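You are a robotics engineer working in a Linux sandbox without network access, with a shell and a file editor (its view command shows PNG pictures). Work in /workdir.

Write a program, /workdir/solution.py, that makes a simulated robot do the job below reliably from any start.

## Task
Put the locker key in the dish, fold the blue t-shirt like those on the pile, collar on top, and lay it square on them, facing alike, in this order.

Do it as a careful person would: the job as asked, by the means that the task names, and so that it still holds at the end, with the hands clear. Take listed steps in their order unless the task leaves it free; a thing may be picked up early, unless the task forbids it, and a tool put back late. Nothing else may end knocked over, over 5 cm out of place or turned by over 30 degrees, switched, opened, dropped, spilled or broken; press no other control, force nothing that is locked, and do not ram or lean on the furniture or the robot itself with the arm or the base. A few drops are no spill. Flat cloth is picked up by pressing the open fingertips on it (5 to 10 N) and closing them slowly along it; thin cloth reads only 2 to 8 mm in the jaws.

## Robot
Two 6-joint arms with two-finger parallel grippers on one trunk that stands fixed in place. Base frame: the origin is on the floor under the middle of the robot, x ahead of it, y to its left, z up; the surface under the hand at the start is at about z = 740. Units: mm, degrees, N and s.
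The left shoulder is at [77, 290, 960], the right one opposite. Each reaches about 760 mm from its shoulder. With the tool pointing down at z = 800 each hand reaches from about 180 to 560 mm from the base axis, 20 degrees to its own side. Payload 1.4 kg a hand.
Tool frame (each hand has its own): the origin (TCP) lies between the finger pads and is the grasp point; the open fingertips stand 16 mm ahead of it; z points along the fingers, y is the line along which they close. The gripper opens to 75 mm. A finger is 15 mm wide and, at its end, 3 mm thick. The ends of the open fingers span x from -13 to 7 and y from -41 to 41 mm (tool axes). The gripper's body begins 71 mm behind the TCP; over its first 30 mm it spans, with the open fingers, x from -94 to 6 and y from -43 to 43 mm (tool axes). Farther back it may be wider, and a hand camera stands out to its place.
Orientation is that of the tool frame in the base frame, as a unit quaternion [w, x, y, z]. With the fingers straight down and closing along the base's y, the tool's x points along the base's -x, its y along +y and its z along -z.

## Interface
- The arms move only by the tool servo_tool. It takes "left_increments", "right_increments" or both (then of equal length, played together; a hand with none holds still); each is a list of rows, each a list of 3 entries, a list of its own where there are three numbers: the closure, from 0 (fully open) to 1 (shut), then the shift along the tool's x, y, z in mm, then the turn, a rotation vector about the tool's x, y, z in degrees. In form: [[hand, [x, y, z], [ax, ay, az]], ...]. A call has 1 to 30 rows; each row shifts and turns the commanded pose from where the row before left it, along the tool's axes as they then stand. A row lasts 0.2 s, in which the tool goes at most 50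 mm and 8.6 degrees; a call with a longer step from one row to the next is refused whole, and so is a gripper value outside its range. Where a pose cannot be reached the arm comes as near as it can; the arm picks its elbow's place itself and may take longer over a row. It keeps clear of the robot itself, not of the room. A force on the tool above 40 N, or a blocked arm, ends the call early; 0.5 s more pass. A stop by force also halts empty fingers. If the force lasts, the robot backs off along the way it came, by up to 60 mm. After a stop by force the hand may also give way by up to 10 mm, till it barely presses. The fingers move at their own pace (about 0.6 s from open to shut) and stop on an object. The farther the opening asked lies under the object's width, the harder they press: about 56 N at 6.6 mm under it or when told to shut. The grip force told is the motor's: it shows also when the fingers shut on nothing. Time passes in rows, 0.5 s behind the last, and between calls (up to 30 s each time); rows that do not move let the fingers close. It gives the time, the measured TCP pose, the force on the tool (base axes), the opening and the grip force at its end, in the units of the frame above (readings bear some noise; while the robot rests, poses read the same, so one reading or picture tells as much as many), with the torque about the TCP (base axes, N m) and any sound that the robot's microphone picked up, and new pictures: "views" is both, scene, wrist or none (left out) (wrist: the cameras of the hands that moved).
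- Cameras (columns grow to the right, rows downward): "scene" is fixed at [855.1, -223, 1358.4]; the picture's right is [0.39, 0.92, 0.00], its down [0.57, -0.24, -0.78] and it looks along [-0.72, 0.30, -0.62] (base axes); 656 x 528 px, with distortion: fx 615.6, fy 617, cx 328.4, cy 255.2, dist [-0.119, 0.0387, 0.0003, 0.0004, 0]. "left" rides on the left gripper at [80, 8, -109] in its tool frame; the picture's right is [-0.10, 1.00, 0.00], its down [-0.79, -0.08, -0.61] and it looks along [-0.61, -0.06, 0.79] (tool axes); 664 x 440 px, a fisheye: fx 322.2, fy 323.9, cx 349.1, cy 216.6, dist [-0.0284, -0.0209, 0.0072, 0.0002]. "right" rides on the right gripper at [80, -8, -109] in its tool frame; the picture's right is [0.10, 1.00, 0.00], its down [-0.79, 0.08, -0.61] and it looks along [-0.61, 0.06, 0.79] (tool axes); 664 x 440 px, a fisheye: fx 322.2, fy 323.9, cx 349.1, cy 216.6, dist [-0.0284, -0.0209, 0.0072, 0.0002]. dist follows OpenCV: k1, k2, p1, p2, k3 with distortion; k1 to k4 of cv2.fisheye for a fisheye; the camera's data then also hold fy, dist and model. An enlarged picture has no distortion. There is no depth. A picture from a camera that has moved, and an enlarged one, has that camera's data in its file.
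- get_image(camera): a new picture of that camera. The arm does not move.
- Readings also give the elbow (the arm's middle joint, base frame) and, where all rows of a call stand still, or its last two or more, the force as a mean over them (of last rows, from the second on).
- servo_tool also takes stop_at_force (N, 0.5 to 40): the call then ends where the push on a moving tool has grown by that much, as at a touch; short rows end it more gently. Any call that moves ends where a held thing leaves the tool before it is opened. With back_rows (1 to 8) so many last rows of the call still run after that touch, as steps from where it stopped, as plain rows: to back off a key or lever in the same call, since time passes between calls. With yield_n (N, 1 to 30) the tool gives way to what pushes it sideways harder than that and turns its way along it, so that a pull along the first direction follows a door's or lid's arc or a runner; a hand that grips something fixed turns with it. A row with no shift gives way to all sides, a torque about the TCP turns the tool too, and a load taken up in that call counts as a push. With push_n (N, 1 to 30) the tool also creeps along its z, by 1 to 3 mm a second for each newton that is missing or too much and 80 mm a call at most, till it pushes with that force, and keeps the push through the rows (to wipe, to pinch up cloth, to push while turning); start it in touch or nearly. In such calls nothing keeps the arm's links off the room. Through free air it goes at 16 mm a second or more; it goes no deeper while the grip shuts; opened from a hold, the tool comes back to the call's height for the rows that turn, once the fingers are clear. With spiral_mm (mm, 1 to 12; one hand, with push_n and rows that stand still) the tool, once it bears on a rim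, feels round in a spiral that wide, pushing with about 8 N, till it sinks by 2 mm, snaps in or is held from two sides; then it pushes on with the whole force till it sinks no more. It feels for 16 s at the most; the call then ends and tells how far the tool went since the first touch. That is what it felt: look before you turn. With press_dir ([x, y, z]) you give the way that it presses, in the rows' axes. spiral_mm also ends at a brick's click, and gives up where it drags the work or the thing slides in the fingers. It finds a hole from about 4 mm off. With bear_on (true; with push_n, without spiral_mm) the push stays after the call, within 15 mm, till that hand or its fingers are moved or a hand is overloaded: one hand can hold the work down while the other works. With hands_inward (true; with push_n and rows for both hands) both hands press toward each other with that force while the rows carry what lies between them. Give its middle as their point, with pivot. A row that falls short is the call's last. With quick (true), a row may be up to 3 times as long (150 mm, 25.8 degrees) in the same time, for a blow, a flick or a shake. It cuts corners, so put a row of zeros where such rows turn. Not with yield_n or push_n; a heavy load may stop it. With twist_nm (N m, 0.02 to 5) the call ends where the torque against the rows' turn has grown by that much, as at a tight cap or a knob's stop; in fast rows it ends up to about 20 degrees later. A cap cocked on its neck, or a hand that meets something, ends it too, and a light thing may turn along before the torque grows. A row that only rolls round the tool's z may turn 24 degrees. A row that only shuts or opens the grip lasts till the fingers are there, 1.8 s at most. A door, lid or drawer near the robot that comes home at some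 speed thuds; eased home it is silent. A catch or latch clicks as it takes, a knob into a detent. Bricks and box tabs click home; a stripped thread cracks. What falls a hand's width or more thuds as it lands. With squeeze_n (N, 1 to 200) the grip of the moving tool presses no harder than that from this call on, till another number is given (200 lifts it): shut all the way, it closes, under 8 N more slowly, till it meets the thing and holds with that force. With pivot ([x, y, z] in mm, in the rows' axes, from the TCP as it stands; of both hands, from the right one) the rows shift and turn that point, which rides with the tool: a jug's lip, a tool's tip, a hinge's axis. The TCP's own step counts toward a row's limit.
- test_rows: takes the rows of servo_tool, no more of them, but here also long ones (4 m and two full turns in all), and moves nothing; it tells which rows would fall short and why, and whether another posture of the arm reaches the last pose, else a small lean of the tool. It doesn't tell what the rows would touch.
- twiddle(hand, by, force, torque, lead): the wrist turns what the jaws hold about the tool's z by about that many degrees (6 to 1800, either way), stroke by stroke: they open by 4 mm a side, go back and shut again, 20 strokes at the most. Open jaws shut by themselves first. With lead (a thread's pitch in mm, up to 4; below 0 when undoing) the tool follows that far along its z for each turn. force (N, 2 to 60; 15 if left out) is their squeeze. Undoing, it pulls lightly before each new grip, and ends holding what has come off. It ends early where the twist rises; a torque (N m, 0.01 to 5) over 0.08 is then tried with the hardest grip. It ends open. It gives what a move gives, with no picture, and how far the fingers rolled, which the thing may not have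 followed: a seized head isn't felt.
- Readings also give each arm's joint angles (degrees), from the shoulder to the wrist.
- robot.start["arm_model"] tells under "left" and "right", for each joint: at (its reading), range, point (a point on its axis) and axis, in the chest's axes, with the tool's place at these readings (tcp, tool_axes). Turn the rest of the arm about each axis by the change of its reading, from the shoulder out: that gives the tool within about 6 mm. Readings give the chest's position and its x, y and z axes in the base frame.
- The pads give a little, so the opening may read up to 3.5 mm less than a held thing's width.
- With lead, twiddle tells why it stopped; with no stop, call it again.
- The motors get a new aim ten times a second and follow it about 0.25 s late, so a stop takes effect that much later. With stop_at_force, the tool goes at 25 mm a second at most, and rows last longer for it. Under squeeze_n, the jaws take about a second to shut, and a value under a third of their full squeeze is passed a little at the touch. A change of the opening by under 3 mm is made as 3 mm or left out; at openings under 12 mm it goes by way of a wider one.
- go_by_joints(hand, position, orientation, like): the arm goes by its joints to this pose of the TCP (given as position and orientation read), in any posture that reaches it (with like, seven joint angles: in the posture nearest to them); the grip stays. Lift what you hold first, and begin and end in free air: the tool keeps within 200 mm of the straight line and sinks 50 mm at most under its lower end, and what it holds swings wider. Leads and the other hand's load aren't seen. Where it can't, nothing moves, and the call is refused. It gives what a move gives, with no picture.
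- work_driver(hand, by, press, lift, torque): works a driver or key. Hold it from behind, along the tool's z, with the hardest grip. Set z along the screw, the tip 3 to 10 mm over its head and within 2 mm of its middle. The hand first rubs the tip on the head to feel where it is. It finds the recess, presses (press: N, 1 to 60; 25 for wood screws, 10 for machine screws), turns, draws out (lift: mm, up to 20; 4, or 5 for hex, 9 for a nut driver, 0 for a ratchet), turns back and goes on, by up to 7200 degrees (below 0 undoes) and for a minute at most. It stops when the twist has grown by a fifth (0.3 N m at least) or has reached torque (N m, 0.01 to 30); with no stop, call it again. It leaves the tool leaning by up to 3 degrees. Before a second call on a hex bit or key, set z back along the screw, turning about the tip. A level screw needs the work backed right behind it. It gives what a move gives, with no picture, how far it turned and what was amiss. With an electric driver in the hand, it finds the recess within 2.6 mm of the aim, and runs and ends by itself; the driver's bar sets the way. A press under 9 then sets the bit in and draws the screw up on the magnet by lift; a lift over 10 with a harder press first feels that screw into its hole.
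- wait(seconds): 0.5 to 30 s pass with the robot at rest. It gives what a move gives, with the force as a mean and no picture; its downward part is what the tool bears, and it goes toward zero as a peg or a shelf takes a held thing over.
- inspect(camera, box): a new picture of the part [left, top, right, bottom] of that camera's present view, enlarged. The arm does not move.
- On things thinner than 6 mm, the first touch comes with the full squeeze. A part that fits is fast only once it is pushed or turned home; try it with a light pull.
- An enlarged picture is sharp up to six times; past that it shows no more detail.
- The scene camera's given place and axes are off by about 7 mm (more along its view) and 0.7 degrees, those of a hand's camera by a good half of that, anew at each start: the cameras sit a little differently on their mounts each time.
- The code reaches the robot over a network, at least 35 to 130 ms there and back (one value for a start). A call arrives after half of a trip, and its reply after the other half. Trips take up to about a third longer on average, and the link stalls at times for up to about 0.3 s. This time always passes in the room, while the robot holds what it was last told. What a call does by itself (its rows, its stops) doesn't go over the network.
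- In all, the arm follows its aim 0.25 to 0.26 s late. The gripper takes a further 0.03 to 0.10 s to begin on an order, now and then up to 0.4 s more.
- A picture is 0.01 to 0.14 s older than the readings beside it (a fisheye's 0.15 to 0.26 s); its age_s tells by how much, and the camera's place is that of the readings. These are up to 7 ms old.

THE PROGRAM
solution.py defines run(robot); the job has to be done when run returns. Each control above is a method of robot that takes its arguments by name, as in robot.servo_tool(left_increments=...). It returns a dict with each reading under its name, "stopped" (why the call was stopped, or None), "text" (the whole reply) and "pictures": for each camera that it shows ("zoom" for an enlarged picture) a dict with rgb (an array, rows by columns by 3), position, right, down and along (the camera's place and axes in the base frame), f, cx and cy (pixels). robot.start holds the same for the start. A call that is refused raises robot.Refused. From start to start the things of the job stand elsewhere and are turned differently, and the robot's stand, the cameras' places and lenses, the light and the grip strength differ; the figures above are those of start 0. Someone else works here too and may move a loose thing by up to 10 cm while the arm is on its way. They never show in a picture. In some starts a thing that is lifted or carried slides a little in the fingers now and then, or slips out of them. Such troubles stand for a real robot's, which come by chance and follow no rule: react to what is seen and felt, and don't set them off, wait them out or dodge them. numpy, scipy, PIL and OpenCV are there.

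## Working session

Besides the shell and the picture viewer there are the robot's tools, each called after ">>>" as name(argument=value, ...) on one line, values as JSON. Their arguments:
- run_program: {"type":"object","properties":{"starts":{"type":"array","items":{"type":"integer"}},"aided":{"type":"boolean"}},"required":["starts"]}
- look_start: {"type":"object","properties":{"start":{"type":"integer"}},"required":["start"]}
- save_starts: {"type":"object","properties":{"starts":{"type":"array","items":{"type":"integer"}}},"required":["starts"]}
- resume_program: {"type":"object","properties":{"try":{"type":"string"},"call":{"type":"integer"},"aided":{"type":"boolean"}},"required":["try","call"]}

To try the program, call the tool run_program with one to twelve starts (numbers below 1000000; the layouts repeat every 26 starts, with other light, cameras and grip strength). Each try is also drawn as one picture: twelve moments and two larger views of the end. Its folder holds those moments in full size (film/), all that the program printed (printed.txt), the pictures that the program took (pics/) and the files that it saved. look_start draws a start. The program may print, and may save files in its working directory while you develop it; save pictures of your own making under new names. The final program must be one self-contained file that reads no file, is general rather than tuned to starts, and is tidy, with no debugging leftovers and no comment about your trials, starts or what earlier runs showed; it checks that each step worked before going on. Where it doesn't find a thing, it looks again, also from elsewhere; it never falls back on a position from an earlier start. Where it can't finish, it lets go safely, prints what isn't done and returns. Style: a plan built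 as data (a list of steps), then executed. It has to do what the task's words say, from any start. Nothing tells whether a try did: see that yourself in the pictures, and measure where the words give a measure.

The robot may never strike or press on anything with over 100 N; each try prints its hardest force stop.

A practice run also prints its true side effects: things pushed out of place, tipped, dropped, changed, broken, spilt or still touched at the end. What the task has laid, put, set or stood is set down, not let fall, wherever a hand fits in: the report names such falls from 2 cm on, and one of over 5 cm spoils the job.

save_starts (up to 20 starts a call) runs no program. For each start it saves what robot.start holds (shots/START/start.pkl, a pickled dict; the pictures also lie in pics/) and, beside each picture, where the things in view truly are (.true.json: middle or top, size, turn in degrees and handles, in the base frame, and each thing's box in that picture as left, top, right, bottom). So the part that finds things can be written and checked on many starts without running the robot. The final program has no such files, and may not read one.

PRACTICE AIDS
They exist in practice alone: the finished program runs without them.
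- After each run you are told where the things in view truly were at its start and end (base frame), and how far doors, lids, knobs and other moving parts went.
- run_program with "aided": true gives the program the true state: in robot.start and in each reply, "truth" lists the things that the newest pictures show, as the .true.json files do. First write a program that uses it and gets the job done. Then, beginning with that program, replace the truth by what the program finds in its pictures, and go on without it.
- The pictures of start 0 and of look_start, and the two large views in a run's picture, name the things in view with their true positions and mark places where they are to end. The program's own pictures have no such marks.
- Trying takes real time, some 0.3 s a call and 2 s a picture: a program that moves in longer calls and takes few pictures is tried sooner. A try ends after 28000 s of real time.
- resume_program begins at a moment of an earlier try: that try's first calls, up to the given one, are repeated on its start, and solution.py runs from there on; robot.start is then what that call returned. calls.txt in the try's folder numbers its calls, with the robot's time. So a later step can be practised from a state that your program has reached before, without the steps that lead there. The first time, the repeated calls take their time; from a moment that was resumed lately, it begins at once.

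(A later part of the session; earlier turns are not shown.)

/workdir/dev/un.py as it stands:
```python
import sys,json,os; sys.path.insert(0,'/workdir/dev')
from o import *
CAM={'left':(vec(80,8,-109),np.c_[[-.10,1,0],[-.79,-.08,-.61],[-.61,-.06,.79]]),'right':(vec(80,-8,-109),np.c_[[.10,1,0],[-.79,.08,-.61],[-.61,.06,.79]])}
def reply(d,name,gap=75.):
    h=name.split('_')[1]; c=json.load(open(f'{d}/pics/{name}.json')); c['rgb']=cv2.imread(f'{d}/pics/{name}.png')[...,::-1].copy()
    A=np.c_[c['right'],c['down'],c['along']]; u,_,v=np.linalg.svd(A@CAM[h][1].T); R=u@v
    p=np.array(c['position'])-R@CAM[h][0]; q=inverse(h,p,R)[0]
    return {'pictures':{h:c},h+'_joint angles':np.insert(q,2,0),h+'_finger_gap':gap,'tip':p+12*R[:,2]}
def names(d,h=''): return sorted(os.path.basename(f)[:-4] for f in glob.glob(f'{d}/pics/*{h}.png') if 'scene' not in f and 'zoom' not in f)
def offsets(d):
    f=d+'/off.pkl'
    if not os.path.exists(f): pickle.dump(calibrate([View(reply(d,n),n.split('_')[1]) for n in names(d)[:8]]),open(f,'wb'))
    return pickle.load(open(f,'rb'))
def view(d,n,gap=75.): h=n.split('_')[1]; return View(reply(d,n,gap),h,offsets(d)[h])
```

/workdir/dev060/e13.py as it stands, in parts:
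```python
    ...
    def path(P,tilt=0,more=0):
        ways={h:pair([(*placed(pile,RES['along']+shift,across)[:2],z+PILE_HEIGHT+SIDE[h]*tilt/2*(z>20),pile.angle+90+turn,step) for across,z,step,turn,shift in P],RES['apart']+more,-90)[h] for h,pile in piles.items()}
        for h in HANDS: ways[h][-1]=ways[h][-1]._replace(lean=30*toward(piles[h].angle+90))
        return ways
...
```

View /workdir/view/s.png

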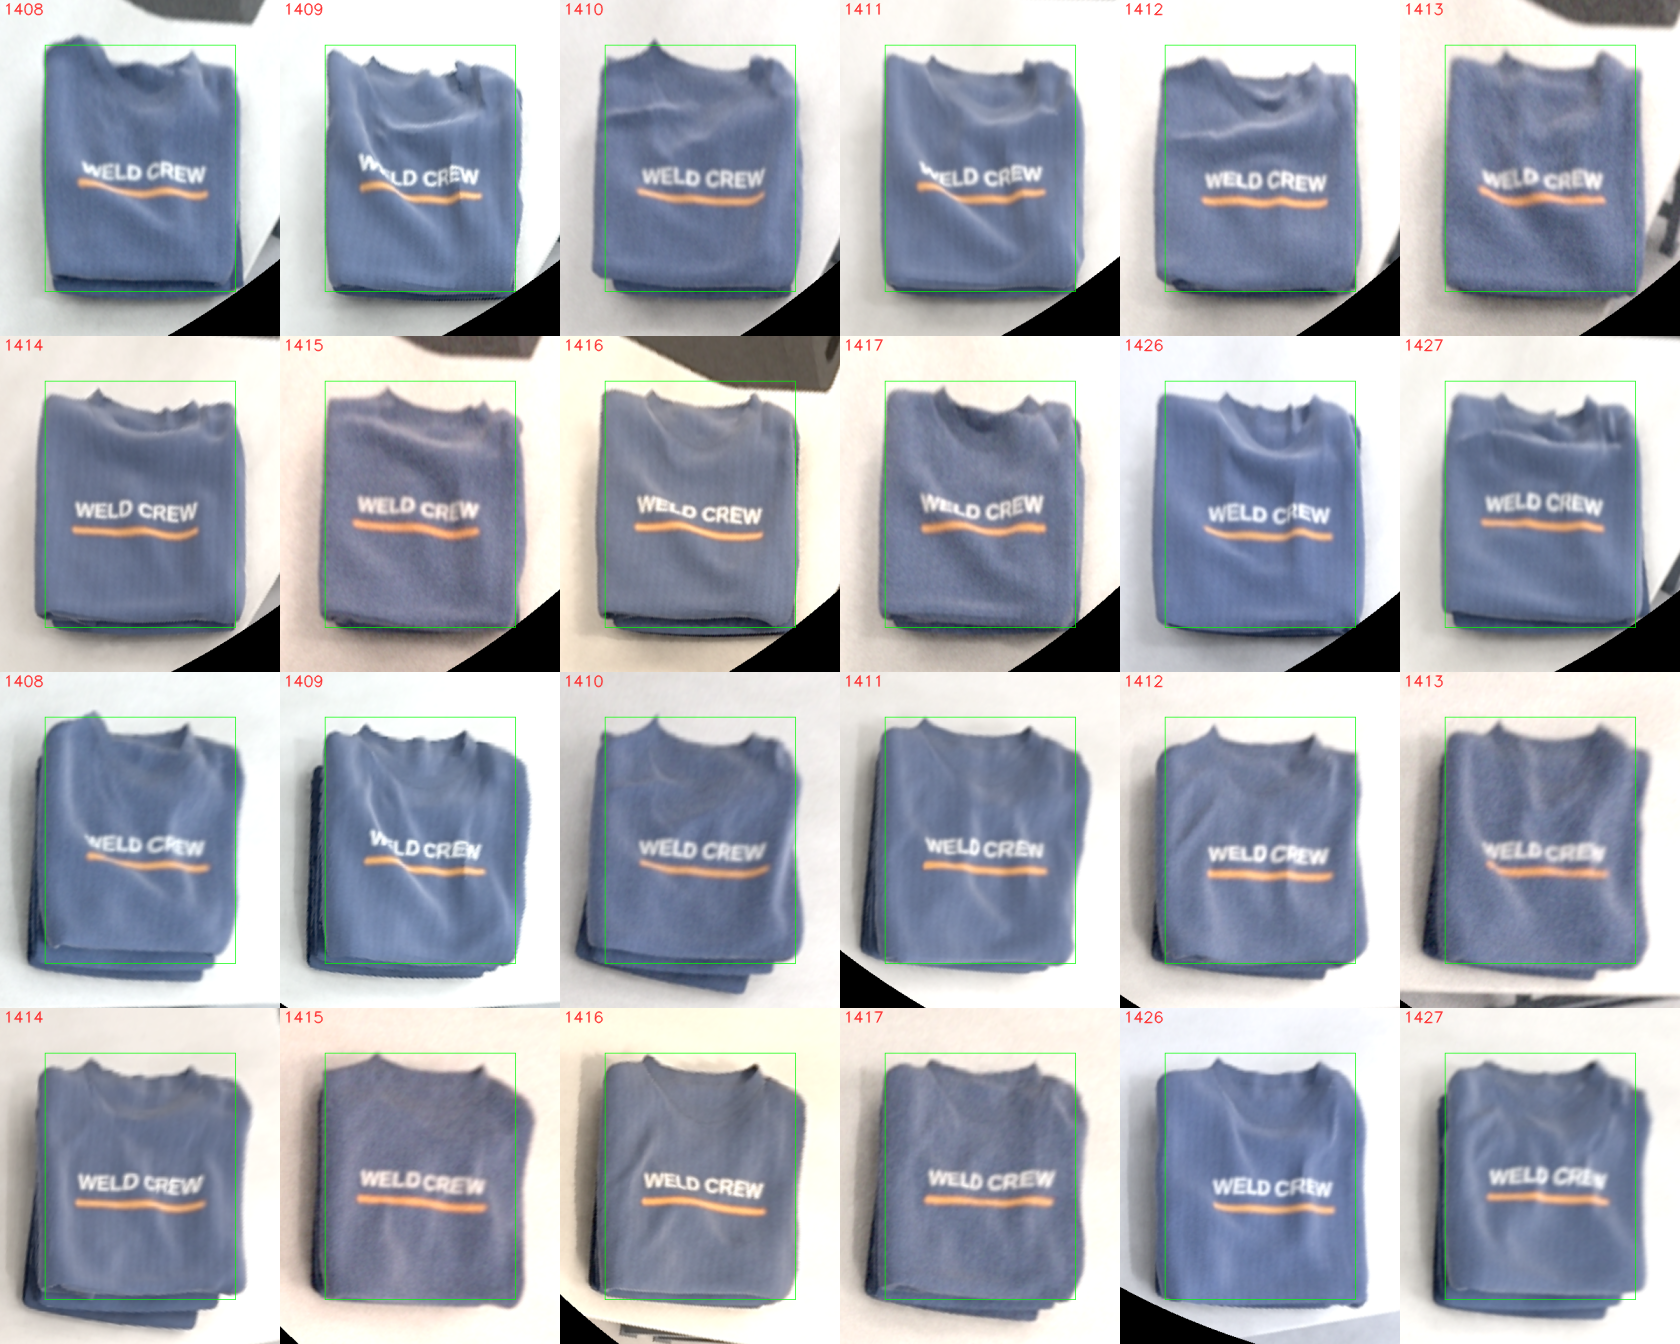

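```bash
cd /workdir; cmp solution.py runs/068_start1426/solution.py && cmp solution.py final_068.py && echo same; cat runs/068_*/printed.txt | sort | uniq -c; grep -n -B6 -A2 go_by runs/068_start1426/calls.txt; python3 - <<'E'
import sys; sys.path.insert(0,'/workdir/dev')
from un import *
d='runs/068_start1426'
print([(n,reply(d,n)['tip'].round().astype(int).tolist()) for n in names(d)[-22:]])
E
ls runs/068_start1426/film; grep -n "go_by" runs/065_start1396/calls.txt; tail -45 solution.py
```

```text
same
     12 Done.
152-152 400.1 s servo_tool
153-153 401.3 s servo_tool
154-154 402.4 s servo_tool
155-155 404.1 s servo_tool
156-156 410.8 s servo_tool
157-157 414.4 s servo_tool
158:158 415.1 s go_by_joints
159-159 415.4 s test_rows
160-160 419.8 s servo_tool
[('069_right', [319, -441, 1257]), ('079_right', [355, -83, 1335]), ('080_right', [468, -339, 947]), ('083_left', [397, -239, 935]), ('084_left', [312, 434, 1254]), ('084_right', [322, -442, 1254]), ('086_left', [386, 152, 983]), ('086_right', [576, -18, 925]), ('099_left', [301, -263, 818]), ('107_right', [354, -84, 1335]), ('112_right', [353, -84, 1336]), ('117_right', [353, -84, 1335]), ('118_right', [353, -83, 1334]), ('136_right', [356, -98, 1335]), ('153_right', [362, -219, 1337]), ('169_right', [357, -106, 1337]), ('181_right', [355, -85, 1333]), ('193_right', [357, -130, 1334]), ('203_right', [353, -85, 1334]), ('221_right', [360, -144, 1335]), ('224_left', [365, 490, 882]), ('230_left', [365, 446, 876])]
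00_0s.png
01_31s.png
02_46s.png
03_74s.png
04_104s.png
05_137s.png
06_170s.png
07_222s.png
08_264s.png
09_328s.png
10_387s.png
11_485s.png
129:129 358.4 s go_by_joints
        if norm(label.at - STRIPE_TO_MIDDLE * X) > 45 or abs(label.angle) > 14:
            raise Trouble('the shirt does not lie square on the pile')
        self.label = label
        if beyond.max() > 50:
            raise Trouble('a part of the shirt sticks out')


Step = namedtuple('Step', 'name act tries tidies', defaults=(False,))
PLAN = [
    Step('look over the table', Job.survey, 2),
    Step('put the key in the dish', Job.key_into_dish, 4),
    Step('make room by moving the dish aside', Job.dish_aside, 2),
    Step('take the shirt by its hem', Job.take_hem, 3),
    Step('spread the shirt', Job.spread, 1),
    Step('bring the pile within reach of both hands', Job.fetch_pile, 2),
    Step('fold the shirt in half', Job.fold_in_half, 2),
    Step('fold its sides under and lay it on the pile', Job.fold_onto_pile, 2),
    Step('smooth its collar', Job.smooth_collar, 1),
    Step('make sure that it lies square', Job.check_pile, 2),
    Step('put the pile back', Job.pile_back, 2, tidies=True),
    Step('put the dish back', Job.dish_back, 2, tidies=True),
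]


def attempt(job, step):
    """Whether the step came out right in one of its tries; after each failure the hands let go and stand clear."""
    for _ in range(step.tries):
        try:
            step.act(job)
            return True
        except (Trouble, job.arms.robot.Refused) as trouble:
            print('Could not %s: %s.' % (step.name, trouble))
        for _ in range(2):
            with contextlib.suppress(Trouble, job.arms.robot.Refused):
                job.stand_clear()
                break
    return False


def run(robot):
    job, undone = Job(robot), []
    for step in PLAN:
        if (undone and not step.tidies) or not attempt(job, step):
            undone.append(step.name)
    print('Not done: %s.' % '; '.join(undone) if undone else 'Done.')
```

View /workdir/runs/068_start1426/film.png

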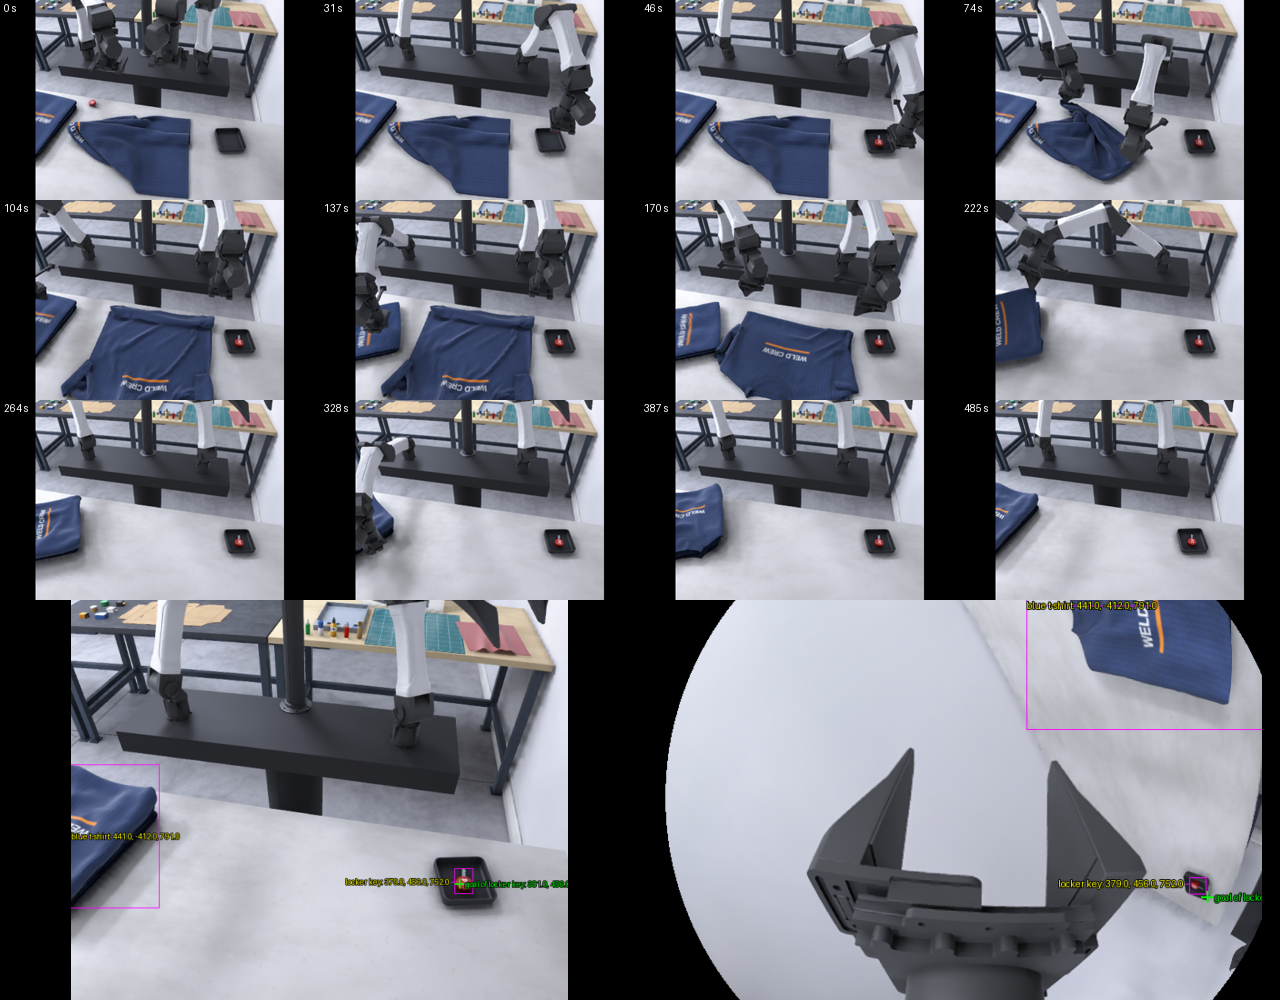

